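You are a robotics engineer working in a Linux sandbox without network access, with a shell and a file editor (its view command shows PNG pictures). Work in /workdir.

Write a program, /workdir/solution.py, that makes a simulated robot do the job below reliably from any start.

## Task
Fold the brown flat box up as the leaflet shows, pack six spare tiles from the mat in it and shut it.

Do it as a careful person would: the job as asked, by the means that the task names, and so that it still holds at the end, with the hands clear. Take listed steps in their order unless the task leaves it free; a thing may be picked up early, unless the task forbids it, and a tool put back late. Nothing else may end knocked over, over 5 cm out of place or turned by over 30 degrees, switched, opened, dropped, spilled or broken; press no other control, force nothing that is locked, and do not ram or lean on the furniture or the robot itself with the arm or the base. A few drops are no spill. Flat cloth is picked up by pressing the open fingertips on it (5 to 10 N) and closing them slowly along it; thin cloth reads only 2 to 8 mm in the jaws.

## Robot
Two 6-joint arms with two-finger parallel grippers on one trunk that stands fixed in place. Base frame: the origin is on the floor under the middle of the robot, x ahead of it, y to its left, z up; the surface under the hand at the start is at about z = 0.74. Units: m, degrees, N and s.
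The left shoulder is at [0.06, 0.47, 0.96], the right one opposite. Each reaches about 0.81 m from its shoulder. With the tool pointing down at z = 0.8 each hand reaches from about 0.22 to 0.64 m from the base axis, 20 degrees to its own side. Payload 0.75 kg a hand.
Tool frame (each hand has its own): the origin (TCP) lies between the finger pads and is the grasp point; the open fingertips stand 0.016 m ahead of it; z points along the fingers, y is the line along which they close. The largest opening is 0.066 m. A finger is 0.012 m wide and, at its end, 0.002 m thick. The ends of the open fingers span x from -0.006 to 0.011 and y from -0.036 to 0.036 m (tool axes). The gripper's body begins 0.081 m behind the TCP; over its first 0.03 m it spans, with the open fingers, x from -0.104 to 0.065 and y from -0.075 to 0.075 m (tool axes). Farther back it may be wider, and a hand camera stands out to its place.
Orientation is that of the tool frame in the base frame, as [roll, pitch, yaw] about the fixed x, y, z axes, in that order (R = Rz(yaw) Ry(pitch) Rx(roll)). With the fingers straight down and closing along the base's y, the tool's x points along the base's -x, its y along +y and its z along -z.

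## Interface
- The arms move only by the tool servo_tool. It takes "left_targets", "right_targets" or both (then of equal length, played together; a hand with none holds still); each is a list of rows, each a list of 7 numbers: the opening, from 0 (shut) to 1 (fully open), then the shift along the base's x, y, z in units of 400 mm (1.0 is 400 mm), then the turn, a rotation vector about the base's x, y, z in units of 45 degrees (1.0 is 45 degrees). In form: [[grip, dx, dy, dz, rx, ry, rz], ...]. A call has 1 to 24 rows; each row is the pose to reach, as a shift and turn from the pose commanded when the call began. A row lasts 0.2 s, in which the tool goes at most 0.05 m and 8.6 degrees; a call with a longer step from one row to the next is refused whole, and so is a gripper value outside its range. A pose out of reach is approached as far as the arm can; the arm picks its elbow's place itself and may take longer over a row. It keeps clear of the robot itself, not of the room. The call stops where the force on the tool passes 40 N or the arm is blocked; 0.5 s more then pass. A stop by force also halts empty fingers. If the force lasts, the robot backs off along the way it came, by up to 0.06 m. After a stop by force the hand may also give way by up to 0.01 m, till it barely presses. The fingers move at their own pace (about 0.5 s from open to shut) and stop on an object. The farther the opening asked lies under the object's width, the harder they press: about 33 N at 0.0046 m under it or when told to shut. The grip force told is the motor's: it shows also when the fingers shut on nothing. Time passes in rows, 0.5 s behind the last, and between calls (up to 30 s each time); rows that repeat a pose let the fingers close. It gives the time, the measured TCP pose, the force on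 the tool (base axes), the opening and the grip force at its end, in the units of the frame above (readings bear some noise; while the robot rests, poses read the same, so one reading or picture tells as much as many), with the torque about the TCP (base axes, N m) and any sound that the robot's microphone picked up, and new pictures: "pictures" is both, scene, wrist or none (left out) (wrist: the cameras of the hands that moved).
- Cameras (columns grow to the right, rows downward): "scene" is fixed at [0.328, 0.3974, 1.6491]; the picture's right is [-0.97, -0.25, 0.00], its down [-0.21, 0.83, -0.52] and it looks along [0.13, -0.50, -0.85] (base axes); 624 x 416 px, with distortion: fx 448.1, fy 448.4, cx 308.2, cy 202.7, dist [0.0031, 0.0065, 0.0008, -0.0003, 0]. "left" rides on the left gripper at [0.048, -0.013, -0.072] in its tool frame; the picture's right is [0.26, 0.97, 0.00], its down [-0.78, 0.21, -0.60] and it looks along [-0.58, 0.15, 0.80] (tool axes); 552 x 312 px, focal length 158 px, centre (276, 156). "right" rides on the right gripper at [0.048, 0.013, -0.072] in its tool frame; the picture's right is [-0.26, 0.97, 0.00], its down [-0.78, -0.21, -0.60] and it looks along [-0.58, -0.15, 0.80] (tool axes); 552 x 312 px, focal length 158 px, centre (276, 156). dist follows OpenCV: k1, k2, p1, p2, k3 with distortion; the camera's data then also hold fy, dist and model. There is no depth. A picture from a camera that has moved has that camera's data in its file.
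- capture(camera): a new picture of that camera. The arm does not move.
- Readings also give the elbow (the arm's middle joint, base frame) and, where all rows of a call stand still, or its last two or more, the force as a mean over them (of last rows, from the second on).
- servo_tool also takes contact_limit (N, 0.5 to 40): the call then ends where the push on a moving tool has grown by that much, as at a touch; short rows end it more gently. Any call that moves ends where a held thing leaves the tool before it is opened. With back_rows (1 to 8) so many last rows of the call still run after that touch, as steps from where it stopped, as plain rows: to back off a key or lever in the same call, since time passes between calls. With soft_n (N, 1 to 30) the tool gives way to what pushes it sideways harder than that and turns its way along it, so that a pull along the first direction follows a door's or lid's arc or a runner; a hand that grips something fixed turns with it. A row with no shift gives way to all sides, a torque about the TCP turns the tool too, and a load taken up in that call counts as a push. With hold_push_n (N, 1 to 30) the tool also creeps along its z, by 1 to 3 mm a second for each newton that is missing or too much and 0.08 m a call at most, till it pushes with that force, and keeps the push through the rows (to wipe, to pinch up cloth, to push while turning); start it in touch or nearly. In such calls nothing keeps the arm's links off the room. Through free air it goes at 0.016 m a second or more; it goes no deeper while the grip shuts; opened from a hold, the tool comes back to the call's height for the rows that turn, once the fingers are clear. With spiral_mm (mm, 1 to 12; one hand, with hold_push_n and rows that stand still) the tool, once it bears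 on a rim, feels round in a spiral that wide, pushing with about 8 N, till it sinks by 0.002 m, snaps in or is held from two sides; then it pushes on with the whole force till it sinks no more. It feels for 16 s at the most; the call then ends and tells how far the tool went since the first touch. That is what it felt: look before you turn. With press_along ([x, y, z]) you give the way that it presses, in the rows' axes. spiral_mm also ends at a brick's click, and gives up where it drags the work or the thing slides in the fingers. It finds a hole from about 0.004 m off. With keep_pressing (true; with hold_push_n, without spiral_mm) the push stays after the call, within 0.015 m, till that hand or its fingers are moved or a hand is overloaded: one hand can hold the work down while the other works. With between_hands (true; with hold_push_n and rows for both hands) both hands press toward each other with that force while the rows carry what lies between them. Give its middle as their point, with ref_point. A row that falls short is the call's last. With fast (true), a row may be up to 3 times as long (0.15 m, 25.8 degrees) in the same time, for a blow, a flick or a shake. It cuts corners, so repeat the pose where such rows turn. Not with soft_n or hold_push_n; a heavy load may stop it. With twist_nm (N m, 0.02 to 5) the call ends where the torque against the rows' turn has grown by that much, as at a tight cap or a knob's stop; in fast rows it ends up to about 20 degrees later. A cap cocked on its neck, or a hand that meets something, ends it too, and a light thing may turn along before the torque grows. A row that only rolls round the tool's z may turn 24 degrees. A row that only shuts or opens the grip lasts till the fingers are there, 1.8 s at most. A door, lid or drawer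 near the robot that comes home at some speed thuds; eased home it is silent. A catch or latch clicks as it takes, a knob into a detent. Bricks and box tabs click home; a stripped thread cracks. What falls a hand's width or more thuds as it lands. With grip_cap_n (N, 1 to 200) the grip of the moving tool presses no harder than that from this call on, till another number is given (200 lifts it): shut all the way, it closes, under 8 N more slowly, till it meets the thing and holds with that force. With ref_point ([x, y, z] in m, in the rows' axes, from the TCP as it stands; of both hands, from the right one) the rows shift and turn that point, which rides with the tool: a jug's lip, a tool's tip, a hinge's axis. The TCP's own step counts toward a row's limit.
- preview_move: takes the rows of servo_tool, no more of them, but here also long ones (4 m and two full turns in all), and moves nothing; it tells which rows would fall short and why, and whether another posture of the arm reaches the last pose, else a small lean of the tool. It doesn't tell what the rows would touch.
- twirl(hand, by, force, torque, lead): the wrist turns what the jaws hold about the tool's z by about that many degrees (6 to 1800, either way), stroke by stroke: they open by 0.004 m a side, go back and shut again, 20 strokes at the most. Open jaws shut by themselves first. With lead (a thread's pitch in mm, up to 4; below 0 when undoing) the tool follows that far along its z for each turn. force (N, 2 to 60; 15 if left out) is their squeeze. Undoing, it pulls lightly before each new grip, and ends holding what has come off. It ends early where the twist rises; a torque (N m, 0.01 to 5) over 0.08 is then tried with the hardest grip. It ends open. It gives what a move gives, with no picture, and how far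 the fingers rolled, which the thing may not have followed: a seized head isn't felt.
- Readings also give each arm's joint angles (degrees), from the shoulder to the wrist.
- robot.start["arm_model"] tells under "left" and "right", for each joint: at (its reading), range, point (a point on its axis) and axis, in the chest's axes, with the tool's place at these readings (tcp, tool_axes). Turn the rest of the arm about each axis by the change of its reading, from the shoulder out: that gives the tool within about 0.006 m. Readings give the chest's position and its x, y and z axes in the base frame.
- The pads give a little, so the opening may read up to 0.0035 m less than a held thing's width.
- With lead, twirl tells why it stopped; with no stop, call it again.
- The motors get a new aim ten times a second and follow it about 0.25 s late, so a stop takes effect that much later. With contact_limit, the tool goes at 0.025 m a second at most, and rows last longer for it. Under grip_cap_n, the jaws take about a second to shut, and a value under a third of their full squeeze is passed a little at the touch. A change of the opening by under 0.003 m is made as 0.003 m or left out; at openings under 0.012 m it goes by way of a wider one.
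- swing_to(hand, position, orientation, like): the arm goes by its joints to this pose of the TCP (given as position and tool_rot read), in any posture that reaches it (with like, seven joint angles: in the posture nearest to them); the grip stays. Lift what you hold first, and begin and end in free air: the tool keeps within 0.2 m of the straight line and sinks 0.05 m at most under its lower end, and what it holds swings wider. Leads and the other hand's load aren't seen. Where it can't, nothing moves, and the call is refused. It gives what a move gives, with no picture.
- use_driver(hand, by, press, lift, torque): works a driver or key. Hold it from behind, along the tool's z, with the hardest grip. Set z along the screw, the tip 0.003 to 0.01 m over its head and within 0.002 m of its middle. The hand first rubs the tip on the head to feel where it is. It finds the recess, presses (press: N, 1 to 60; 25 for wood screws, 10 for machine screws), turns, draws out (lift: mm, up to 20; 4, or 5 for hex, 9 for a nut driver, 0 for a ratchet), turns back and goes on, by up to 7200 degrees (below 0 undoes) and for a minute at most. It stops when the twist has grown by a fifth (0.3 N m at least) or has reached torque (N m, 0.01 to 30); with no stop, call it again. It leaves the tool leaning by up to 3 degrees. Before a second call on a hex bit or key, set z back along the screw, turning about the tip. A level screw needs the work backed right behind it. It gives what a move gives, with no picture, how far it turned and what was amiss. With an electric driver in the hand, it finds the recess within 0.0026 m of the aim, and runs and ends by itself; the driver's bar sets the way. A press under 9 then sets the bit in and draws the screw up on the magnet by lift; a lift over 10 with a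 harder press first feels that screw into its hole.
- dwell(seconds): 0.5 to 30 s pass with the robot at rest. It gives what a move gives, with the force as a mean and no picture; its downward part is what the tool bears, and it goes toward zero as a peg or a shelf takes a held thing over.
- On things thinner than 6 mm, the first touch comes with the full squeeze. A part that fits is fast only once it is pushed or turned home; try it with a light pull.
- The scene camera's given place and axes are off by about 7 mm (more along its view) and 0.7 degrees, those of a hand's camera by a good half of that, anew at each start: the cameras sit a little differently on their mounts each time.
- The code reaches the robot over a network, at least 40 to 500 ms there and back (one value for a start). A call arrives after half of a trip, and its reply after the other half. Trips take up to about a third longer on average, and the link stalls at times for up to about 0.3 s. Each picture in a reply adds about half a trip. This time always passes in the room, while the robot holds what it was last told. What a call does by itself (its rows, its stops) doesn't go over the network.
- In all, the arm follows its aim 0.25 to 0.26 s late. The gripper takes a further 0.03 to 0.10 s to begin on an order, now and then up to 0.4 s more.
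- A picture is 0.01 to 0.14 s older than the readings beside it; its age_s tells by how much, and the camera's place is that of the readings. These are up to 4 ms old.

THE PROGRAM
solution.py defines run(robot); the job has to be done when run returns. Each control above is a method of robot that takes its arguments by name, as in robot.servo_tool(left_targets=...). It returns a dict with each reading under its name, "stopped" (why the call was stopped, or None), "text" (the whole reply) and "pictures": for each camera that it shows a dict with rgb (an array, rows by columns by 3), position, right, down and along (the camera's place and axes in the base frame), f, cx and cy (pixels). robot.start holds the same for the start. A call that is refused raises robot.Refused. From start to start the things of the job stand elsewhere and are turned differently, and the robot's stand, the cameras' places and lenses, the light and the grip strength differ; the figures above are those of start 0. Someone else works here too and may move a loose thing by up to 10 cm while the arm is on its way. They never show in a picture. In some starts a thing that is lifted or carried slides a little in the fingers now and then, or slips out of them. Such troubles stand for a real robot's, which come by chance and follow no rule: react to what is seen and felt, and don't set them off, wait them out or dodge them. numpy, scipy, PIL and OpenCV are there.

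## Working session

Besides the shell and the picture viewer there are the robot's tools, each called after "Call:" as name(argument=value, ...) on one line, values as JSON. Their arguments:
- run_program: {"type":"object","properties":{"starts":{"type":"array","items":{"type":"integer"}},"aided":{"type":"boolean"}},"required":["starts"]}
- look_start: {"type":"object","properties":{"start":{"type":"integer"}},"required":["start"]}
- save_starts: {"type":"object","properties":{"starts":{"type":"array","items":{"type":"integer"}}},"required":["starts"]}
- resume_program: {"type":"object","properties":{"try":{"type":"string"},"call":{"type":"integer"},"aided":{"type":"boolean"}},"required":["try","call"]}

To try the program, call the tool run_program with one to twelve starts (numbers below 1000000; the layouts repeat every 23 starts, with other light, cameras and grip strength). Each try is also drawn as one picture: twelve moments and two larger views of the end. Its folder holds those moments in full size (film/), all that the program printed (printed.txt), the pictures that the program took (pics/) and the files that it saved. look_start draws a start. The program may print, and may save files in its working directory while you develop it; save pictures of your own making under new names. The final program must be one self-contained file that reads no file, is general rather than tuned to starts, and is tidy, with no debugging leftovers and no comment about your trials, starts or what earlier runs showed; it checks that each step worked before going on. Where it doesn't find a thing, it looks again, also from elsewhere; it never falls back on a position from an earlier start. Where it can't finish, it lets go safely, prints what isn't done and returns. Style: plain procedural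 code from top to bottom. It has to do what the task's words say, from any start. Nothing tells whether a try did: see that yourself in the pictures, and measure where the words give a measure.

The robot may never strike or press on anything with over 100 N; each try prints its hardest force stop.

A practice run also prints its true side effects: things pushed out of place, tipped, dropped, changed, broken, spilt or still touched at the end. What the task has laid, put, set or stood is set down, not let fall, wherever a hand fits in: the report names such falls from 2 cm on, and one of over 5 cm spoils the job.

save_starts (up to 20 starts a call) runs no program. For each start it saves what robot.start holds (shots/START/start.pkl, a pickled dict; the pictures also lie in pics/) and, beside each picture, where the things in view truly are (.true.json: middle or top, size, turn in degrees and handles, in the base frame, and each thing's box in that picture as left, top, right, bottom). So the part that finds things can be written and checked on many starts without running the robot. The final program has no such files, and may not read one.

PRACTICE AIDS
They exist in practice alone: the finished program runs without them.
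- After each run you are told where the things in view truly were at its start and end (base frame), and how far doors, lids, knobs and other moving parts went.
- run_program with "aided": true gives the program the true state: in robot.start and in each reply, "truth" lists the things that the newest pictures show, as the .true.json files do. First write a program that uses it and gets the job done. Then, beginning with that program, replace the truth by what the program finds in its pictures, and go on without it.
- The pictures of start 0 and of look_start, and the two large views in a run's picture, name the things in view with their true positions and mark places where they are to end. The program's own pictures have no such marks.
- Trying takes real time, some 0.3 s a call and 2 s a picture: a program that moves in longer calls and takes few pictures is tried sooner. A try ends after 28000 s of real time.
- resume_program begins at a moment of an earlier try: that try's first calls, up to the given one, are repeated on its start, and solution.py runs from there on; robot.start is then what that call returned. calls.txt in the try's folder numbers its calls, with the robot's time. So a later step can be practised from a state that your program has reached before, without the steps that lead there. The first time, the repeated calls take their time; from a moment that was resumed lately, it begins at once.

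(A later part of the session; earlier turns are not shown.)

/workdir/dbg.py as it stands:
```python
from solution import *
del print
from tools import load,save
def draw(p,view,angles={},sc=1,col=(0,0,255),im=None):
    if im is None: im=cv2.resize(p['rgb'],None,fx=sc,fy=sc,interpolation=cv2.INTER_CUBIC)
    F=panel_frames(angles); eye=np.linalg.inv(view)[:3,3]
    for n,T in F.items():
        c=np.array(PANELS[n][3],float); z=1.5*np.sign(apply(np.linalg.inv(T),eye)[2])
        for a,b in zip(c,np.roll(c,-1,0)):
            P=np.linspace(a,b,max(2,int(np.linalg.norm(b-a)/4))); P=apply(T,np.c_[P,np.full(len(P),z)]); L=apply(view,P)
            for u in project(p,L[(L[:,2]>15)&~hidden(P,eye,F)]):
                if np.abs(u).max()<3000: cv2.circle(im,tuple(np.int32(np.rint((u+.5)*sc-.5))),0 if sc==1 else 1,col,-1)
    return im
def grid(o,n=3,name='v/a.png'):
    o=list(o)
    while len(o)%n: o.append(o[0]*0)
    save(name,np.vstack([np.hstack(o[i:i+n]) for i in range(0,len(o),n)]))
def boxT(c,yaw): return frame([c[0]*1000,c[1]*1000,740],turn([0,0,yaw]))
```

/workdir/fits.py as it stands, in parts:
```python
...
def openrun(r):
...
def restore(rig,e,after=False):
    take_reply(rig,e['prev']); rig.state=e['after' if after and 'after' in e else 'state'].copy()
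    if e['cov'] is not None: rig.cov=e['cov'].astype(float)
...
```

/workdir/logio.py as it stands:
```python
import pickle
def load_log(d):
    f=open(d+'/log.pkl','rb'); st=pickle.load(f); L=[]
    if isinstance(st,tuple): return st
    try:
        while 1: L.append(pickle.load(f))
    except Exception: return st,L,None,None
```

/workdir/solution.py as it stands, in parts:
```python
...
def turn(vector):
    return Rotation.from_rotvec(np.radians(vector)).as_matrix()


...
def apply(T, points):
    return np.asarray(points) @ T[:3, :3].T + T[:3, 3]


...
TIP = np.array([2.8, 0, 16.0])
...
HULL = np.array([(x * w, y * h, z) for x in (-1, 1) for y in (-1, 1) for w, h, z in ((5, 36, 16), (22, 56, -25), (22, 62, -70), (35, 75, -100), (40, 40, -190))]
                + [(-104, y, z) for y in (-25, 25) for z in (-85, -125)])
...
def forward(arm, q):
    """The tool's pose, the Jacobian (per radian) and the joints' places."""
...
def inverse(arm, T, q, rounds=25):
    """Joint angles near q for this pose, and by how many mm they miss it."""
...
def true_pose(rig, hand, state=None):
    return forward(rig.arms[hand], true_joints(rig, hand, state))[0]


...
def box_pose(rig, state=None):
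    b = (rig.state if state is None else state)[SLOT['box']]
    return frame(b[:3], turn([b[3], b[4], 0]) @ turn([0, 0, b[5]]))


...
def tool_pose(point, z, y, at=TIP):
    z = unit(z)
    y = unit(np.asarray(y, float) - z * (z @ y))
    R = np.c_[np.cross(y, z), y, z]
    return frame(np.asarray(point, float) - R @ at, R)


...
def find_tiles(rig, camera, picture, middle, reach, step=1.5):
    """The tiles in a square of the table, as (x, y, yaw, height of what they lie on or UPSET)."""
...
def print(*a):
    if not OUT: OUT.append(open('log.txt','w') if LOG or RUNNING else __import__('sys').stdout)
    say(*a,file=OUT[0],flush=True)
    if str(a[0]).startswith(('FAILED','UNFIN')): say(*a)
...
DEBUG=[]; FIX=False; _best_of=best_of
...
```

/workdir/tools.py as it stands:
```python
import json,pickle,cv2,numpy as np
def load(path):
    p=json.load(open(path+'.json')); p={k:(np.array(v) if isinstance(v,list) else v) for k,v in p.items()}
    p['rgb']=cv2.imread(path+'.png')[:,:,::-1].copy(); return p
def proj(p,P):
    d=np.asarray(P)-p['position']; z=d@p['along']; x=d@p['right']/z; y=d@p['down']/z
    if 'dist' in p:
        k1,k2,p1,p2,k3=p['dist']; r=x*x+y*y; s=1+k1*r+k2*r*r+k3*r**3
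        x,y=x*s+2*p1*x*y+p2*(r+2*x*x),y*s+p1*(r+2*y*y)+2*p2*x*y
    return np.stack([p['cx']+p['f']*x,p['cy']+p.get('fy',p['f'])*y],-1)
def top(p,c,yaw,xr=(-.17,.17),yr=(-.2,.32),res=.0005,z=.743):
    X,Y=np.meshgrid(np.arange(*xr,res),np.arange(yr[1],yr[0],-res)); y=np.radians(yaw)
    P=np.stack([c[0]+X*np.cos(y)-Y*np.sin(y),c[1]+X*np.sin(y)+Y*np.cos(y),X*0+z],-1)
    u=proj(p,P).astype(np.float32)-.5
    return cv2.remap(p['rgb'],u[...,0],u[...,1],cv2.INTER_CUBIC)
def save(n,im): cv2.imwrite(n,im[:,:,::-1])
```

```bash
cd /workdir && grep -E " slot |SABOTAGE|MISHAP|gripped|   tile" runs/094_start58/log.txt | cut -c1-250 | awk 'NR<22 || NR>38'; cat t4.py; cat t3.py
```

```text
682  slot  0 seen [] true []
695 t1108 gripped F [1 1 8] gap 44.2/25 tip [-116 -271   13]  box[ 1 -2]+0 t0
   tile [332.   76.   -0.7   8. ]
712 t1134 gripped F [3 2 2] gap 44.2/25 tip [ -75 -156    6]  box[ 1 -2]+0 t0
   tile [ 362.   -41.  -145.5    1.5]
SABOTAGE None
723  slot  1 seen [(57, 37)] true [(56, 38, 12, 0)]
737 t1170 gripped F [2 1 9] gap 44.2/25 tip [-192 -232   14]  box[ 1 -2]+0 t0
   tile [416.   86.   12.3   8. ]
753 t1196 gripped F [0 1 6] gap 44.2/25 tip [ -76 -157    8]  box[ 1 -2]+0 t0
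   tile [ 362.   -40.  -145.6    1.5]
SABOTAGE None
764  slot  2 seen [(57, 38), (-55, 39)] true [(56, 38, 12, 0), (-53, 39, 12, 0)]
781 t1235 gripped F [ 2 -6  2] gap 44.2/25 tip [-266 -194   13]  box[ 1 -2]+0 t0
   tile [500.   96.    0.9   8. ]
799 t1263 gripped F [4 2 3] gap 44.2/25 tip [ -77 -154    6]  box[ 1 -2]+0 t0
   tile [ 365.   -41.  -146.5    1.5]
SABOTAGE None
810  slot  3 seen [(-56, 39), (56, 38), (3, 39)] true [(56, 38, 12, 0), (-53, 39, 12, 0), (4, 39, 12, 0)]
827 t1303 gripped F [ 0 -2 10] gap 44.2/25 tip [-157 -346   15]  box[ 1 -2]+0 t0
   tile [323.  159.    9.3   8. ]
   tile [490.4 179.1   2.8   8. ]
972 t1525 gripped F [4 2 3] gap 44.2/25 tip [ -73 -156    6]  box[ 0 -2]+0 t0
   tile [ 363.   -42.  -145.8    1.5]
SABOTAGE None
980  slot  5 seen [(70, 40), (72, -19), (3, -19), (-55, 39), (-1, 38), (35, 5, 'U')] true [(71, 39, 12, 0), (-53, 38, 12, 0), (0, 39, 12, 0), (72, -18, 12, 180), (35, 8, 25, 90), (4, -18, 12, 0)]
998  slot  5 seen [(71, 40), (72, -19), (4, -20), (-55, 39), (-1, 39), (36, 5, 'U')] true [(70, 40, 12, 0), (-53, 39, 12, 0), (0, 39, 12, 0), (72, -18, 12, 180), (35, 8, 25, 90), (4, -18, 12, 0)]
1015  slot  5 seen [(70, 39), (72, -18), (3, -20), (-56, 38), (-1, 39), (35, 6, 'U')] true [(70, 39, 12, 0), (-53, 38, 12, 0), (0, 39, 12, 0), (72, -18, 12, 180), (35, 8, 25, 90), (4, -18, 12, 0)]
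1030  slot  5 seen [(70, 39), (72, -19), (4, -20), (-54, 39), (0, 39), (35, 5, 'U')] true [(70, 39, 12, 0), (-53, 38, 12, 0), (0, 39, 12, 0), (72, -18, 12, 180), (35, 8, 25, 90), (4, -18, 12, 0)]
1044  slot  5 seen [(71, 40), (71, -19), (3, -20), (-55, 39), (-1, 38), (35, 5, 'U')] true [(71, 40, 12, 0), (-53, 39, 12, 0), (0, 39, 12, 0), (72, -18, 12, 180), (35, 8, 25, 90), (4, -18, 12, 0)]
1061  slot  5 seen [(71, 39), (72, -18), (3, -19), (-55, 39), (0, 39), (36, 5, 'U')] true [(71, 40, 12, 0), (-53, 39, 12, 0), (1, 39, 12, 0), (72, -18, 12, 180), (35, 8, 25, 90), (4, -18, 12, 0)]
1077  slot  5 seen [(71, 40), (72, -19), (3, -20), (-55, 39), (-1, 39), (35, 5, 'U')] true [(71, 40, 12, 0), (-53, 39, 12, 0), (0, 39, 12, 0), (72, -18, 12, 180), (35, 8, 25, 90), (4, -18, 12, 0)]
1094  slot  5 seen [(71, 39), (72, -19), (3, -19), (-55, 38), (0, 38), (36, 5, 'U')] true [(71, 40, 12, 0), (-53, 39, 12, 0), (0, 39, 12, 0), (72, -18, 12, 180), (35, 8, 25, 90), (4, -18, 12, 0)]
1110  slot  5 seen [(71, 39), (72, -18), (3, -20), (-55, 38), (0, 38), (35, 6, 'U')] true [(71, 40, 12, 0), (-53, 39, 12, 0), (0, 39, 12, 0), (72, -18, 12, 180), (35, 8, 25, 90), (4, -18, 12, 0)]
1127  slot  5 seen [(70, 39), (72, -19), (3, -19), (-54, 39), (0, 38), (35, 5, 'U')] true [(71, 40, 12, 0), (-53, 39, 12, 0), (0, 39, 12, 0), (72, -17, 12, 180), (35, 8, 25, 90), (4, -18, 12, 0)]
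1143  slot  5 seen [(71, 40), (72, -19), (3, -20), (-54, 38), (0, 38), (36, 5, 'U')] true [(71, 40, 12, 0), (-53, 39, 12, 0), (0, 39, 12, 0), (72, -18, 13, 180), (35, 8, 25, 90), (4, -18, 12, 0)]
1159  slot  5 seen [(71, 39), (72, -18), (4, -19), (-55, 38), (0, 38), (35, 6, 'U')] true [(71, 40, 12, 0), (-53, 39, 12, 0), (0, 39, 12, 0), (72, -18, 13, 180), (35, 8, 25, 90), (4, -18, 12, 0)]
1175  slot  5 seen [(71, 39), (72, -19), (3, -19), (-55, 38), (0, 38), (36, 5, 'U')] true [(71, 40, 13, 0), (-53, 39, 12, 0), (0, 39, 12, 0), (72, -17, 13, 180), (35, 9, 26, 90), (4, -18, 13, 0)]
1192  slot  5 seen [(71, 39), (72, -19), (4, -20), (-55, 38), (1, 38), (35, 6, 'U')] true [(71, 40, 13, 0), (-53, 39, 12, 0), (1, 39, 12, 0), (72, -17, 13, 180), (35, 9, 26, 90), (4, -18, 13, 0)]
1207  slot  5 seen [(71, 39), (72, -18), (3, -20), (-54, 38), (0, 38), (36, 5, 'U')] true [(71, 39, 13, 0), (-53, 39, 12, 0), (1, 39, 12, 0), (72, -18, 13, 180), (35, 8, 26, 90), (4, -18, 13, 0)]
1223  slot  5 seen [(72, 39), (72, -19), (4, -20), (-54, 39), (0, 38), (36, 5, 'U')] true [(71, 40, 13, 0), (-53, 39, 12, 0), (0, 39, 13, 0), (72, -18, 13, 180), (35, 8, 26, 90), (4, -18, 13, 0)]
1241  slot  5 seen [(71, 39), (73, -19), (4, -19), (-55, 38), (0, 38), (35, 6, 'U')] true [(71, 40, 13, 0), (-53, 39, 12, 0), (0, 39, 13, 0), (72, -17, 13, 180), (35, 8, 26, 90), (4, -18, 13, 0)]
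1256  slot  5 seen [(71, 40), (72, -19), (3, -20), (-54, 38), (0, 38), (36, 5, 'U')] true [(71, 40, 13, 0), (-53, 39, 12, 0), (0, 39, 13, 0), (72, -18, 13, 180), (35, 8, 26, 90), (4, -18, 13, 0)]
1273  slot  5 seen [(71, 39), (72, -19), (4, -20), (-54, 39), (0, 38), (35, 5, 'U')] true [(71, 39, 13, 0), (-53, 38, 12, 0), (0, 39, 13, 0), (72, -18, 13, 180), (35, 8, 26, 90), (4, -18, 13, 0)]
1287  slot  5 seen [(71, 39), (72, -19), (4, -20), (-55, 38), (0, 38), (36, 5, 'U')] true [(71, 40, 13, 0), (-53, 39, 13, 0), (0, 39, 13, 0), (72, -18, 13, 180), (35, 8, 26, 90), (4, -18, 13, 0)]
MISHAP 1287 only 5 tiles are in the box
1303  slot  5 seen [(71, 40), (72, -18), (3, -19), (-55, 39), (-1, 39), (35, 6, 'U')] true [(73, 40, 12, 0), (-51, 39, 12, 0), (2, 40, 12, 0), (74, -17, 12, 180), (37, 9, 25, 90), (6, -17, 12, 0)]
1321 t2005 gripped F [0 0 5] gap 44.2/25 tip [32 13 25]  box[-1 -3]+0 t0
   tile [ 368.5 -240.5   42.6   19. ]
1333  slot  5 seen [(3, -19), (71, 40), (72, -18), (-1, 40), (-56, 39), (-62, -125, 'U')] true [(71, 40, 12, 0), (-52, 39, 12, 0), (1, 40, 12, 0), (73, -18, 12, 180), (5, -17, 12, 0)]
1349 t2050 gripped F [3 2 5] gap 44.2/25 tip [ -74 -144    8]  box[ 0 -2]+0 t0
   tile [368.  -52.   33.2   1.5]
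1359  slot  6 seen [(70, 39), (2, -20), (72, -18), (-2, 39), (-56, 39), (-59, -17)] true [(71, 41, 12, 0), (-52, 40, 12, 0), (1, 40, 12, 0), (73, -17, 12, 180), (-56, -17, 12, 0), (5, -17, 12, 0)]
MISHAP 1507 a move was cut short: stopped in row 4 (right hand): the force on the tool passed its limit at 50 N (the readings are from after the stop); the commanded pose is now the measured one
MISHAP 1525 a move was cut short: stopped in row 4 (right hand): the force on the tool passed its limit at 49 N (the readings are from after the stop); the commanded pose is now the measured one
MISHAP 1543 a move was cut short: stopped in row 4 (right hand): the force on the tool passed its limit at 44 N (the readings are from after the stop); the commanded pose is now the measured one
MISHAP 1562 a move was cut short: stopped in row 4 (right hand): the force on the tool passed its limit at 42 N (the readings are from after the stop); the commanded pose is now the measured one
MISHAP 1583 a move was cut short: stopped in row 4 (right hand): the force on the tool passed its limit at 45 N (the readings are from after the stop); the commanded pose is now the measured one
from fits import *
import solution,sys
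for run in sys.argv[1:]:
  rig,L=openrun(run); rig.robot=None
  txt=open(glob.glob('runs/%s/log.txt'%run)[0]).read(); import re
  a=int(re.search(r'MARK (\d+) STEP 12',txt)[1]); b=int(re.search(r'MARK (\d+) STEP 13',txt)[1])
  for e in L:
    if a<e['n']<b and e['r'].get('pictures') and 'fit' not in e:
        (cam,p),=e['r']['pictures'].items()
        if cam=='scene': continue
        restore(rig,e); del solution.DEBUG[:]
        pos=true_pose(rig,cam)[:3,3]; far=pos[2]>950
        T=find_tiles(rig,cam,p,(360,-40) if far else pos,440 if far else 130,2 if far else 1)
        tr=[np.array(t['centre'])*1000 for t in e['r'].get('truth',[]) if 'tile' in t['name']]
        print(e['n'],cam[0],'far' if far else 'near',' '.join('%s%s%s'%('U' if t[3]==UPSET else '',('%.2f/%.2f'%d).replace('0.','.'),'(%.0f,%.0f)'%tuple(t[:2]) if t[3]==UPSET else '') for t,d in zip(T,solution.DEBUG) if t[0]<640))
from fits import *
import sys
run=sys.argv[1]; a,b=int(sys.argv[2]),int(sys.argv[3])
rig,L=openrun(run); rig.robot=None; last=None
for e in L:
    T=[t for t in e['r'].get('truth',[]) if 'tile' in t['name']]
    if a<=e['n']<=b and T and e['r'].get('pictures'):
        B=np.linalg.inv(box_pose(rig,e['state']))
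        s=sorted([(*apply(B,np.array(t['centre'])*1000).round().astype(int).tolist(),t.get('tilt')) for t in T])
        print(e['n'],list(e['r']['pictures']),s)
```

```bash
cd /workdir && cat > t17.py <<'E'
from fits import *
import solution
rig,L=openrun('094_start58'); rig.robot=None; o=[]
for e in L:
    if 975<e['n']<1000 and e['r'].get('pictures'):
        (cam,p),=e['r']['pictures'].items()
        restore(rig,e); del solution.DEBUG[:]
        pos=true_pose(rig,cam)[:3,3]
        T=find_tiles(rig,cam,p,pos,130,1)
        B=np.linalg.inv(box_pose(rig))
        print(e['n'],cam,apply(B,pos),[(apply(B,[*t[:2],0])[:2].round().tolist(),t[3],d) for t,d in zip(T,solution.DEBUG)])
        o.append(cv2.resize(p['rgb'][...,::-1],None,fx=1.4,fy=1.4))
grid(o[:6],2)
E
python3 t17.py; grep -n "def grid" -A8 dbg.py tools.py | head -30
```

```text
979 right [ 30.3  -8.  189.3] [([68.0, 41.0], np.float64(1.5), (0.95, 0.58)), ([70.0, -17.0], np.float64(1.5), (0.88, 0.57)), ([1.0, -18.0], np.float64(1.5), (0.87, 0.57)), ([-57.0, 41.0], np.float64(1.5), (0.84, 0.57)), ([-3.0, 40.0], np.float64(1.5), (0.76, 0.59)), ([34.0, 7.0], np.float64(19.0), (0.39, 0.55))]
980 right [ 31.   -9.  189.9] [([71.0, 40.0], np.float64(1.5), (0.95, 0.58)), ([71.0, -18.0], np.float64(1.5), (0.87, 0.56)), ([3.0, -19.0], np.float64(1.5), (0.87, 0.56)), ([-55.0, 39.0], np.float64(1.5), (0.85, 0.57)), ([-1.0, 39.0], np.float64(1.5), (0.76, 0.59)), ([35.0, 5.0], np.float64(19.0), (0.39, 0.55))]
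987 left [ -68.  -223.3  258.1] []
994 right [ 31.3   3.8 100.7] [([67.0, 40.0], np.float64(1.5), (0.9, 0.56)), ([69.0, -18.0], np.float64(1.5), (0.85, 0.54)), ([1.0, -19.0], np.float64(1.5), (0.82, 0.56)), ([-57.0, 38.0], np.float64(1.5), (0.81, 0.56)), ([-4.0, 38.0], np.float64(1.5), (0.71, 0.57))]
997 right [ 30.   -7.8 190.7] [([69.0, 40.0], np.float64(1.5), (0.95, 0.58)), ([70.0, -17.0], np.float64(1.5), (0.88, 0.56)), ([2.0, -18.0], np.float64(1.5), (0.87, 0.57)), ([-57.0, 40.0], np.float64(1.5), (0.85, 0.57)), ([-3.0, 39.0], np.float64(1.5), (0.76, 0.59)), ([33.0, 7.0], np.float64(19.0), (0.4, 0.54))]
998 right [ 30.7  -8.3 191.4] [([71.0, 39.0], np.float64(1.5), (0.95, 0.58)), ([72.0, -18.0], np.float64(1.5), (0.87, 0.56)), ([3.0, -19.0], np.float64(1.5), (0.87, 0.56)), ([-55.0, 39.0], np.float64(1.5), (0.85, 0.57)), ([0.0, 39.0], np.float64(1.5), (0.77, 0.59)), ([36.0, 6.0], np.float64(19.0), (0.39, 0.55))]
dbg.py:14:def grid(o,n=3,name='v/a.png'):
dbg.py-15-    o=list(o)
dbg.py-16-    while len(o)%n: o.append(o[0]*0)
dbg.py-17-    save(name,np.vstack([np.hstack(o[i:i+n]) for i in range(0,len(o),n)]))
dbg.py-18-def boxT(c,yaw): return frame([c[0]*1000,c[1]*1000,740],turn([0,0,yaw]))
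```

View /workdir/v/a.png

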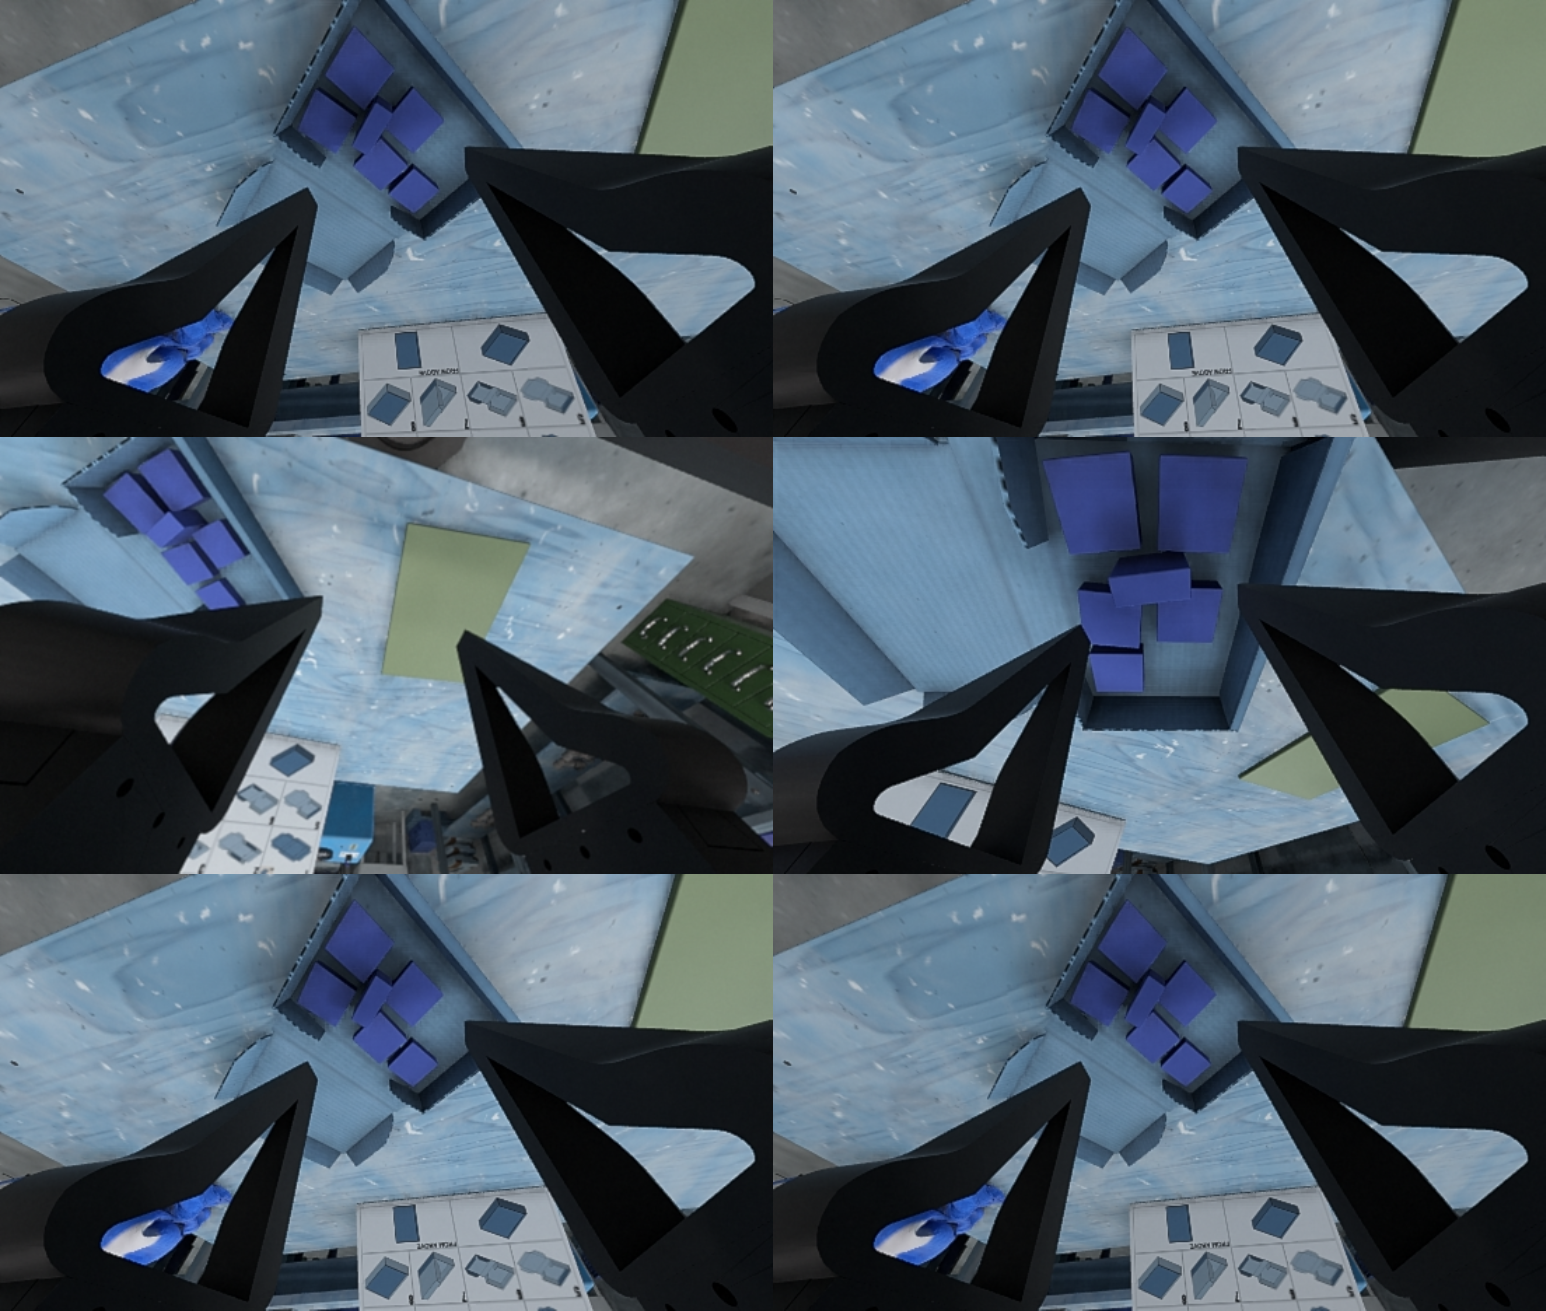

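```bash
cd /workdir && for s in 57 65 50 60 68; do echo == $s; grep -E " (held|pinch|lifted|rest|leaned) F|left the tool" runs/094_start$s/log.txt | tail -7 | cut -c1-200; done; sed -n 1,60p runs/094_start60/log.txt | cut -c1-220
```

```text
== 57
MISHAP 956 a move was cut short: stopped in row 7 (right hand): the held thing left the tool; the commanded pose is now the measured one
1050 t1676 held F [ 0  2 13] gap 1.7/33 tip [-99 -24  28]  box[-4 -7]+0 t0
1058 t1688 pinch F [3 0 0] gap 2.3/14 tip [  3 266  19] tuck=66(70) box[ -5 -11]+1 t0
1062 t1695 lifted F [11  3  3] gap 2.6/14 tip [  2 105 191] tuck=51(70) lid=15(0) bearL=88(81) box[ -2 -12]+3 t0
1065 t1701 rest F [ 0 -1 -2] gap 40.6/0 tip [  1 205 167] tuck=60(64) bearL=83(81) lid=3(3) box[ 1 -5]+0 t0
1091 t1767 held F [ 2 10 15] gap 1.7/33 tip [-101  -24   27]  box[-2 -7]+0 t0
1100 t1785 leaned F [-4  2  0] gap 66.1/0 tip [100   9 122]  box[ 0 -5]+0 t0
== 65
MISHAP 904 a move was cut short: stopped in row 7 (right hand): the held thing left the tool; the commanded pose is now the measured one
1048 t1633 held F [-1  1 17] gap 1.9/26 tip [-100  -23   29]  box[ 1 -6]+0 t0
1057 t1646 pinch F [ 2 -1  0] gap 2.2/14 tip [  0 266  20] wingL=60(57) box[ 0 -5]+2 t0
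1061 t1653 lifted F [10  1  1] gap 2.2/13 tip [  2 106 189] tuck=48(69) lid=31(0) bearL=87(82) box[ 0 -5]+2 t0
1064 t1659 rest F [ 0  0 -2] gap 40.3/0 tip [  1 204 168] tuck=58(62) bearL=82(82) lid=12(11) box[2 2]-1 t0
1093 t1728 held F [ 1  6 15] gap 1.9/26 tip [-100  -24   28]  box[ 0 -4]+0 t0
1102 t1746 leaned F [-5  3  0] gap 65.9/0 tip [ 97   8 123] wingR=68(69) lid=36(36) box[2 1]-1 t0
== 50
  call 511 stopped in row 2 (left hand): the held thing left the tool; the commanded pose is now the measured one
1111 t1867 held F [ 0 12 14] gap 1.9/28 tip [-99 -24  29]  box[-8 -7]+0 t0
1119 t1879 pinch F [ 1  1 -1] gap 2.6/12 tip [  2 264  18] tuck=66(71) box[-9 -8]+2 t0
1123 t1886 lifted F [10  3  3] gap 2.6/12 tip [  2 105 191] tuck=51(71) lid=13(0) bearL=88(82) box[-7 -8]+3 t0
1126 t1893 rest F [ 0  0 -2] gap 39.4/0 tip [  2 208 166] tuck=59(64) bearL=83(82) box[-4 -1]+0 t0
1135 t1912 leaned F [-4  3  1] gap 65.9/0 tip [103   9 122] wingR=63(56) bearL=90(82) box[-3 -1]-1 t0
  call 1199 stopped in row 4 (left hand): the held thing left the tool; the commanded pose is now the measured one
== 60
498 t875 lifted F [  0 -11  -7] gap 2.4/14 tip [   0 -103   56]  box[0 5]+0 t0
  call 586 stopped in row 2 (left hand): the held thing left the tool; the commanded pose is now the measured one
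1212 t2049 held F [-2  2 15] gap 2.0/24 tip [-98 -24  29]  box[-5 -1]-2 t0
1221 t2063 pinch F [3 0 1] gap 2.4/12 tip [ -1 266  20] tuck=66(72) box[-6 -7]+1 t0
1225 t2070 lifted F [9 4 3] gap 2.7/13 tip [  1 104 191] tuck=50(72) fearL=90(90) lid=16(0) bearL=88(81) box[-4 -8]+2 t0
1228 t2077 rest F [ 0  0 -3] gap 40.5/0 tip [  3 206 169] tuck=59(66) bearL=82(81) lid=4(2) box[-2 -1]+0 t0
1236 t2095 leaned F [-5  3  0] gap 65.9/0 tip [100   9 123]  box[0 0]+0 t0
== 68
369 t629 lifted F [  0 -11  -6] gap 2.4/16 tip [   1 -103   57]  box[-6  6]+0 t0
  call 462 stopped in row 2 (left hand): the held thing left the tool; the commanded pose is now the measured one
958 t1584 held F [ 2  9 16] gap 2.0/33 tip [-103  -23   29]  box[-7  6]-2 t0
967 t1598 pinch F [-3  1  0] gap 2.4/14 tip [  0 263  19] tuck=65(68) box[-4  5]-1 t0
971 t1605 lifted F [0 2 0] gap 2.4/14 tip [ -2 103 192] tuck=53(68) lid=12(0) bearL=88(82) box[-6  6]-2 t0
974 t1611 rest F [ 1  0 -2] gap 40.4/0 tip [ -7 208 166] tuck=60(64) bearL=82(82) box[-3 11]+1 t0
982 t1630 leaned F [-4  2  1] gap 66.0/0 tip [105  14 123] wingR=65(56) wingL=64(61) bearL=90(82) box[-4  5]+1 t0
MARK 0 STEP 0 finding the blank t0
MARK 18 STEP 1 raising the right side t24
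shift 0
32 t52 shut F [ 8  4 19] gap 56.7/7 tip [116   0   2] sideR=0(10) box[-2  4]+1 t0
34 t59 tipped F [ 8  5 24] gap 56.3/13 tip [116   0   5] sideR=7(10) box[-2  5]+1 t0
35 t62 tipped F [ 9  3 23] gap 52.9/9 tip [116  -1   7] sideR=11(10) box[-1  5]+1 t0
36 t63 tipped F [ 7  3 23] gap 47.0/0 tip [113  -1   8] sideR=0(10) box[-1  5]+1 t0
37 t65 tipped F [11  5 25] gap 45.9/0 tip [112  -1  10]  box[-1  5]+1 t0
38 t66 tipped F [12  4 26] gap 45.6/0 tip [111  -1  12]  box[0 5]+1 t0
39 t68 lean F [ 6  1 21] gap 32.5/0 tip [104  -1  13]  box[-1  5]+1 t0
40 t70 lean F [ 7  2 22] gap 18.8/0 tip [97 -1 12]  box[-2  5]+1 t0
  call 41 stopped in row 5 (right hand): the force on the tool passed its limit at 40 N (the readings are from after the stop); the commanded pose is now the measured one
   STOPPED 41
51 t88 measured sideR 1 (2 looks) F [3 5 1] gap 65.9/0 tip [ 142 -177   69]  box[2 4]+0 t0
60 t107 shut F [ 5  4 17] gap 56.4/9 tip [116   0   3] sideR=0(10) box[0 5]+0 t0
62 t115 tipped F [ 9  6 24] gap 56.0/13 tip [115  -1   5] sideR=7(10) box[0 5]+0 t0
63 t116 tipped F [ 9  6 22] gap 55.7/12 tip [115  -1   7] sideR=12(10) box[0 6]+0 t0
64 t118 tipped F [ 6  4 22] gap 45.9/0 tip [113  -1   9] sideR=0(10) box[1 6]+0 t0
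65 t120 tipped F [12  4 25] gap 44.7/0 tip [112  -1  11]  box[1 6]+0 t0
66 t121 tipped F [12  5 24] gap 44.4/0 tip [111  -2  13]  box[1 6]+0 t0
67 t123 lean F [ 8  2 22] gap 34.2/0 tip [105  -2  14]  box[1 6]+0 t0
68 t125 lean F [ 6  1 22] gap 20.3/0 tip [97 -2 13]  box[1 6]+0 t0
69 t126 lean F [ 7  2 23] gap 6.2/0 tip [91 -2 10]  box[0 6]+0 t0
70 t128 lean F [12  4 27] gap 0.0/6 tip [90 -1  7]  box[0 6]+0 t0
  call 71 stopped in row 4 (right hand): the force on the tool passed its limit at 40 N (the readings are from after the stop); the commanded pose is now the measured one
   STOPPED 71
81 t145 measured sideR 2 (2 looks) F [-2 -4 -2] gap 65.9/0 tip [ 146 -177   67]  box[1 4]+0 t0
91 t166 shut F [ 6  5 16] gap 56.1/9 tip [116   1   3] sideR=0(10) box[0 5]+0 t0
93 t173 tipped F [ 8  6 23] gap 55.7/17 tip [115   1   6] sideR=7(10) box[1 6]+0 t0
94 t175 tipped F [ 8  6 23] gap 55.4/17 tip [114   1   8] sideR=12(10) box[1 6]+0 t0
95 t176 tipped F [ 8  5 23] gap 55.0/16 tip [114   0  10] sideR=17(10) box[1 6]+0 t0
96 t178 tipped F [ 9  6 24] gap 54.5/15 tip [113   0  12] sideR=22(10) box[1 6]+0 t0
97 t179 tipped F [10  5 24] gap 53.9/13 tip [112   0  15] sideR=27(10) box[1 6]+0 t0
98 t181 lean F [11  6 27] gap 52.4/8 tip [109  -1  19] sideR=39(10) box[1 6]+0 t0
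99 t183 lean F [12  6 27] gap 50.4/8 tip [106  -1  23] sideR=50(10) box[1 6]+0 t0
100 t185 lean F [12  5 29] gap 47.0/8 tip [103  -1  25] sideR=58(10) box[1 6]+0 t0
101 t187 lean F [14  6 29] gap 46.1/9 tip [103  -1  24] sideR=54(10) box[4 6]+0 t0
107 t196 measured sideR 26 (1 looks) F [ 0 -1  1] gap 65.9/0 tip [185 -74  67] sideR=27(26) box[2 5]+0 t0
117 t210 shut F [ 6  5 20] gap 54.5/6 tip [110   2   4] sideR=30(26) box[0 5]+0 t0
118 t212 lean F [ 6  5 18] gap 44.9/4 tip [105   1   8] sideR=57(26) box[0 5]+0 t0
119 t214 lean F [ 6  4 19] gap 33.6/0 tip [98  1 11] sideR=82(26) box[0 5]+0 t0
120 t215 lean F [ 7  5 22] gap 23.9/0 tip [93  0 12] sideR=103(26) box[0 5]+0 t0
121 t217 lean F [ 8  6 24] gap 13.3/1 tip [88  0 12] sideR=129(26) box[0 5]+0 t0
122 t219 lean F [14  6 29] gap 7.7/11 tip [87 -1 12] sideR=139(26) bearR=-8(0) fearR=-8(0) box[1 6]+0 t0
123 t220 lean F [16  7 31] gap 7.3/10 tip [85 -2 11] bearR=-13(0) fearR=-13(0) box[2 6]+0 t0
   FIX 130 sideR 77 45
136 t245 measured sideR 74 (3 looks) F [4 8 0] gap 65.9/0 tip [ 165 -245   69] sideR=77(74) box[-1  2]+0 t0
145 t261 shut F [ 4  3 17] gap 26.5/0 tip [94  0  5] sideR=78(76) box[-1  4]+0 t0
146 t263 lean F [10  7 21] gap 20.2/9 tip [91  1  7] sideR=107(76) box[-1  4]+0 t0
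147 t265 lean F [ 9  6 23] gap 16.0/8 tip [89  0  9] sideR=134(76) box[-1  4]+0 t0
148 t267 lean F [11  6 25] gap 14.4/8 tip [86  0 11]  box[0 4]+0 t0
149 t269 lean F [10  5 25] gap 12.7/8 tip [84 -1 12] sideR=138(76) bearR=-8(0) fearR=-8(0) box[0 5]+0 t0
150 t271 lean F [13  6 27] gap 11.1/11 tip [83 -1 12] sideR=141(76) bearR=-14(0) fearR=-14(0) box[0 5]+0 t0
156 t282 measured sideR 79 (1 looks) F [2 3 1] gap 65.7/0 tip [176 -75  68] sideR=82(79) box[1 4]+0 t0
MARK 156 STEP 2 raising the left side t282
shift 0
167 t304 moved F [ 0  0 -3] gap 62.4/0 tip [103   2  69]  box[0 4]+0 t0
179 t321 shut F [-14   0  17] gap 54.7/5 tip [-114    0    4] sideL=0(10) box[-3  3]+0 t0
181 t324 tipped F [-12   0  28] gap 53.9/13 tip [-111    0    6] sideL=5(10) box[-6  1]+0 t0
182 t325 tipped F [-12   0  26] gap 53.6/13 tip [-110    0    8] sideL=10(10) box[-6  1]+0 t0
```

```bash
cd /workdir && for s in 56 60 63; do echo == $s; grep -E -B7 -A3 "MISHAP.*out of reach" runs/094_start$s/log.txt | cut -c1-330; done; grep -c rocked runs/09[014]_*/log.txt; grep -h -E "squeezed|rocked" runs/09[14]_*/log.txt | sed -E 's/ F \[[^]]*\]//; s/ tip.*//' | tr '\n' '|'
```

```text
== 56
460 t773 down F [ 1  0 10] gap 54.6/1 tip [ 55 -68  37] fearR=89(100) fearL=89(100) rim=80(85) front=79(80) inner=40(21) sideR=90(91) sideL=90(91) box[-11   0]+0 t0
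462 t775 down F [-1  0  6] gap 46.9/0 tip [ 55 -66  27] rim=67(85) front=82(80) inner=67(21) box[-12   1]+0 t0
  call 463 stopped in row 2 (left hand): the held thing left the tool; the commanded pose is now the measured one
465 t778 down F [0 1 3] gap 37.2/1 tip [ 55 -64  15] rim=86(85) front=87(80) inner=55(21) box[-14   3]-3 t0
467 t780 down F [1 1 6] gap 35.0/2 tip [ 56 -65   4]  box[-15   3]-3 t0
469 t783 squeezed F [ 1  7 12] gap 20.4/19 tip [ 55 -74   4] rim=81(85) inner=85(21) box[-16   4]-4 t0
  call 472 right hand out of reach, approached as far as the arm can: row 10 (row 10: the arm would meet the robot's body; short by 0.003 m and 6.0 degrees)
MISHAP 472 a move was cut short: out of reach
   FIX 486 inner 99 21
   FIX 487 inner 99 21
   FIX 490 fearR 90 81
== 60
583 t991 down F [ 1 -1  9] gap 55.0/0 tip [ 57 -69  36] fearR=89(100) fearL=89(100) rim=80(82) front=81(78) inner=43(27) sideR=90(91) sideL=91(91) box[-1  5]+0 t0
585 t992 down F [-1  0  6] gap 46.8/0 tip [ 55 -65  26] rim=73(82) front=84(78) inner=62(27) box[-2  6]+0 t0
  call 586 stopped in row 2 (left hand): the held thing left the tool; the commanded pose is now the measured one
588 t996 down F [-1 -2  3] gap 36.0/2 tip [ 55 -63  12] rim=95(82) front=88(78) inner=48(27) box[-1  8]+0 t0
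590 t998 down F [ 4  2 18] gap 35.7/4 tip [ 54 -63   5]  box[-2  9]-1 t0
592 t1001 squeezed F [ 7 10 18] gap 23.4/20 tip [ 53 -70   5] rim=90(82) inner=71(27) box[-2  9]-1 t0
  call 595 right hand out of reach, approached as far as the arm can: row 10 (row 10: the arm would meet the robot's body; short by 0.002 m and 4.0 degrees)
MISHAP 595 a move was cut short: out of reach
  call 600 heard: click, click
   FIX 609 inner 98 25
   FIX 609 front 89 81
== 63
443 t714 down F [ 0 -2  5] gap 55.0/0 tip [ 56 -65  35] fearL=89(100) rim=92(85) front=85(84) inner=25(20) sideR=90(91) sideL=91(91) box[1 2]+1 t0
445 t715 down F [-1  0  4] gap 47.5/0 tip [ 55 -64  26] rim=90(85) inner=40(20) box[1 2]+0 t0
  call 446 stopped in row 2 (left hand): the held thing left the tool; the commanded pose is now the measured one
448 t719 down F [0 1 3] gap 35.3/1 tip [ 55 -65  13] rim=98(85) inner=46(20) box[-2  3]-2 t1
450 t720 down F [1 1 9] gap 35.5/1 tip [ 55 -66   5] inner=50(20) box[-2  3]-2 t1
452 t723 squeezed F [ 8 13 17] gap 24.8/21 tip [ 54 -69   4] inner=62(20) box[-3  3]-2 t0
  call 455 right hand out of reach, approached as far as the arm can: row 10 (row 10: the arm would meet the robot's body; short by 0.003 m and 6.0 degrees)
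MISHAP 455 a move was cut short: out of reach
   FIX 468 rim 70 84
   FIX 468 inner 107 20
   FIX 469 rim 70 83
runs/090_start47/log.txt:0
runs/090_start54/log.txt:0
runs/090_start59/log.txt:0
runs/091_start48/log.txt:0
runs/091_start49/log.txt:0
runs/091_start77/log.txt:0
runs/094_start50/log.txt:0
runs/094_start56/log.txt:0
runs/094_start57/log.txt:0
runs/094_start58/log.txt:0
runs/094_start60/log.txt:0
runs/094_start63/log.txt:0
runs/094_start65/log.txt:0
runs/094_start68/log.txt:0
439 t823 squeezed gap 8.4/29|453 t788 squeezed gap 8.4/33|450 t821 squeezed gap 8.3/34|454 t768 squeezed gap 55.4/1|517 t847 squeezed gap 8.3/28|469 t783 squeezed gap 20.4/19|548 t892 squeezed gap 8.5/21|403 t647 squeezed gap 8.4/24|438 t688 squeezed gap 16.3/20|592 t1001 squeezed gap 23.4/20|675 t1119 squeezed gap 8.5/23|452 t723 squeezed gap 24.8/21|528 t824 squeezed gap 8.6/18|455 t694 squeezed gap 15.2/20|466 t759 squeezed gap 8.4/27|
```

```bash
cd /workdir && cat > t18.py <<'E'
from fits import *
import solution
for run,n in (('094_start56',472),('094_start60',595),('094_start63',455)):
    rig,L=openrun(run); rig.robot=None
    e=[e for e in L if e['n']==n][0]; restore(rig,e)
    pose = lambda y, z, gap, lean, t: box_pose(rig) @ tool_pose([55, y, z], turn([lean, t, 0]) @ [0, 0, -1], [0, 1, 0], TIP - [0, gap / 2, 0])
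    print(run,rig.state[:6])
    for lean,t in ((0,8),(6,8),(12,8),(12,0),(12,-4),(-8,8),(-8,0)):
        T=pose(-78,4,0,lean,t); h=apply(T,HULL); k=np.argsort(h[:,0])[:2]
        arm=rig.arms['right']; q,m=inverse(arm,T,arm.q)
        print(lean,t,h[k].round().tolist(),q.round(),forward(arm,q)[2][[2,4]].round().tolist())
E
python3 t18.py
```

```text
094_start56 [ 387.4 -201.3  740.     0.    -0.  -156.8]
0 8 [[181.0, -178.0, 869.0], [186.0, -175.0, 829.0]] [  55.   28.  115.   -8.   30. -142.] [[172.0, -312.0, 1197.0], [276.0, -164.0, 957.0]]
6 8 [[176.0, -164.0, 865.0], [182.0, -166.0, 826.0]] [  58.   30.  112.  -16.   36. -132.] [[167.0, -301.0, 1191.0], [267.0, -143.0, 956.0]]
12 8 [[171.0, -151.0, 860.0], [179.0, -156.0, 822.0]] [  60.   32.  109.  -22.   42. -126.] [[164.0, -289.0, 1184.0], [259.0, -123.0, 953.0]]
12 0 [[187.0, -144.0, 877.0], [190.0, -151.0, 838.0]] [  58.   34.  102.  -13.   51. -137.] [[176.0, -285.0, 1174.0], [286.0, -111.0, 955.0]]
12 -4 [[196.0, -140.0, 884.0], [196.0, -149.0, 845.0]] [  57.   36.   99.  -10.   55. -141.] [[183.0, -282.0, 1167.0], [300.0, -105.0, 955.0]]
-8 8 [[188.0, -196.0, 871.0], [191.0, -189.0, 832.0]] [  51.   27.  118.    8.   24. -160.] [[179.0, -324.0, 1201.0], [288.0, -192.0, 955.0]]
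-8 0 [[204.0, -183.0, 847.0], [206.0, -189.0, 887.0]] [  49.   29.  112.   12.   36. -164.] [[192.0, -320.0, 1192.0], [315.0, -180.0, 958.0]]
094_start60 [ 388.  -205.7  739.8    0.    -0.  -156.9]
0 8 [[182.0, -182.0, 868.0], [187.0, -180.0, 829.0]] [  54.   28.  116.   -8.   30. -142.] [[172.0, -314.0, 1198.0], [277.0, -168.0, 957.0]]
6 8 [[176.0, -168.0, 865.0], [183.0, -170.0, 826.0]] [  57.   29.  113.  -16.   36. -132.] [[168.0, -303.0, 1192.0], [268.0, -148.0, 956.0]]
12 8 [[171.0, -155.0, 860.0], [180.0, -160.0, 821.0]] [  60.   31.  109.  -22.   42. -126.] [[164.0, -291.0, 1185.0], [259.0, -127.0, 952.0]]
12 0 [[187.0, -148.0, 876.0], [191.0, -156.0, 837.0]] [  57.   34.  103.  -13.   50. -137.] [[177.0, -287.0, 1175.0], [287.0, -115.0, 955.0]]
12 -4 [[196.0, -144.0, 884.0], [197.0, -153.0, 845.0]] [  56.   36.  100.  -10.   55. -141.] [[184.0, -284.0, 1169.0], [300.0, -109.0, 954.0]]
-8 8 [[189.0, -200.0, 870.0], [192.0, -193.0, 831.0]] [  50.   26.  119.    8.   24. -161.] [[180.0, -326.0, 1202.0], [288.0, -196.0, 955.0]]
-8 0 [[204.0, -188.0, 847.0], [206.0, -193.0, 887.0]] [  48.   29.  113.   13.   35. -165.] [[192.0, -322.0, 1193.0], [316.0, -184.0, 957.0]]
094_start63 [ 387.1 -203.   739.9    0.     0.  -158. ]
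0 8 [[181.0, -175.0, 869.0], [186.0, -173.0, 829.0]] [  55.   28.  115.   -8.   31. -140.] [[172.0, -312.0, 1196.0], [276.0, -164.0, 957.0]]
6 8 [[176.0, -162.0, 865.0], [183.0, -163.0, 826.0]] [  58.   30.  112.  -16.   37. -131.] [[168.0, -301.0, 1191.0], [268.0, -143.0, 956.0]]
12 8 [[171.0, -148.0, 860.0], [180.0, -154.0, 822.0]] [  60.   32.  108.  -21.   43. -125.] [[164.0, -289.0, 1183.0], [260.0, -122.0, 953.0]]
12 0 [[188.0, -142.0, 877.0], [191.0, -149.0, 838.0]] [  58.   35.  102.  -13.   51. -136.] [[177.0, -285.0, 1173.0], [287.0, -111.0, 955.0]]
12 -4 [[197.0, -138.0, 884.0], [197.0, -147.0, 845.0]] [  56.   36.   99.   -9.   55. -140.] [[184.0, -282.0, 1167.0], [301.0, -105.0, 955.0]]
-8 8 [[188.0, -194.0, 871.0], [191.0, -186.0, 832.0]] [  51.   27.  118.    8.   24. -159.] [[179.0, -324.0, 1201.0], [288.0, -191.0, 955.0]]
-8 0 [[204.0, -181.0, 847.0], [206.0, -187.0, 887.0]] [  49.   29.  112.   12.   36. -163.] [[192.0, -321.0, 1192.0], [316.0, -180.0, 958.0]]
```

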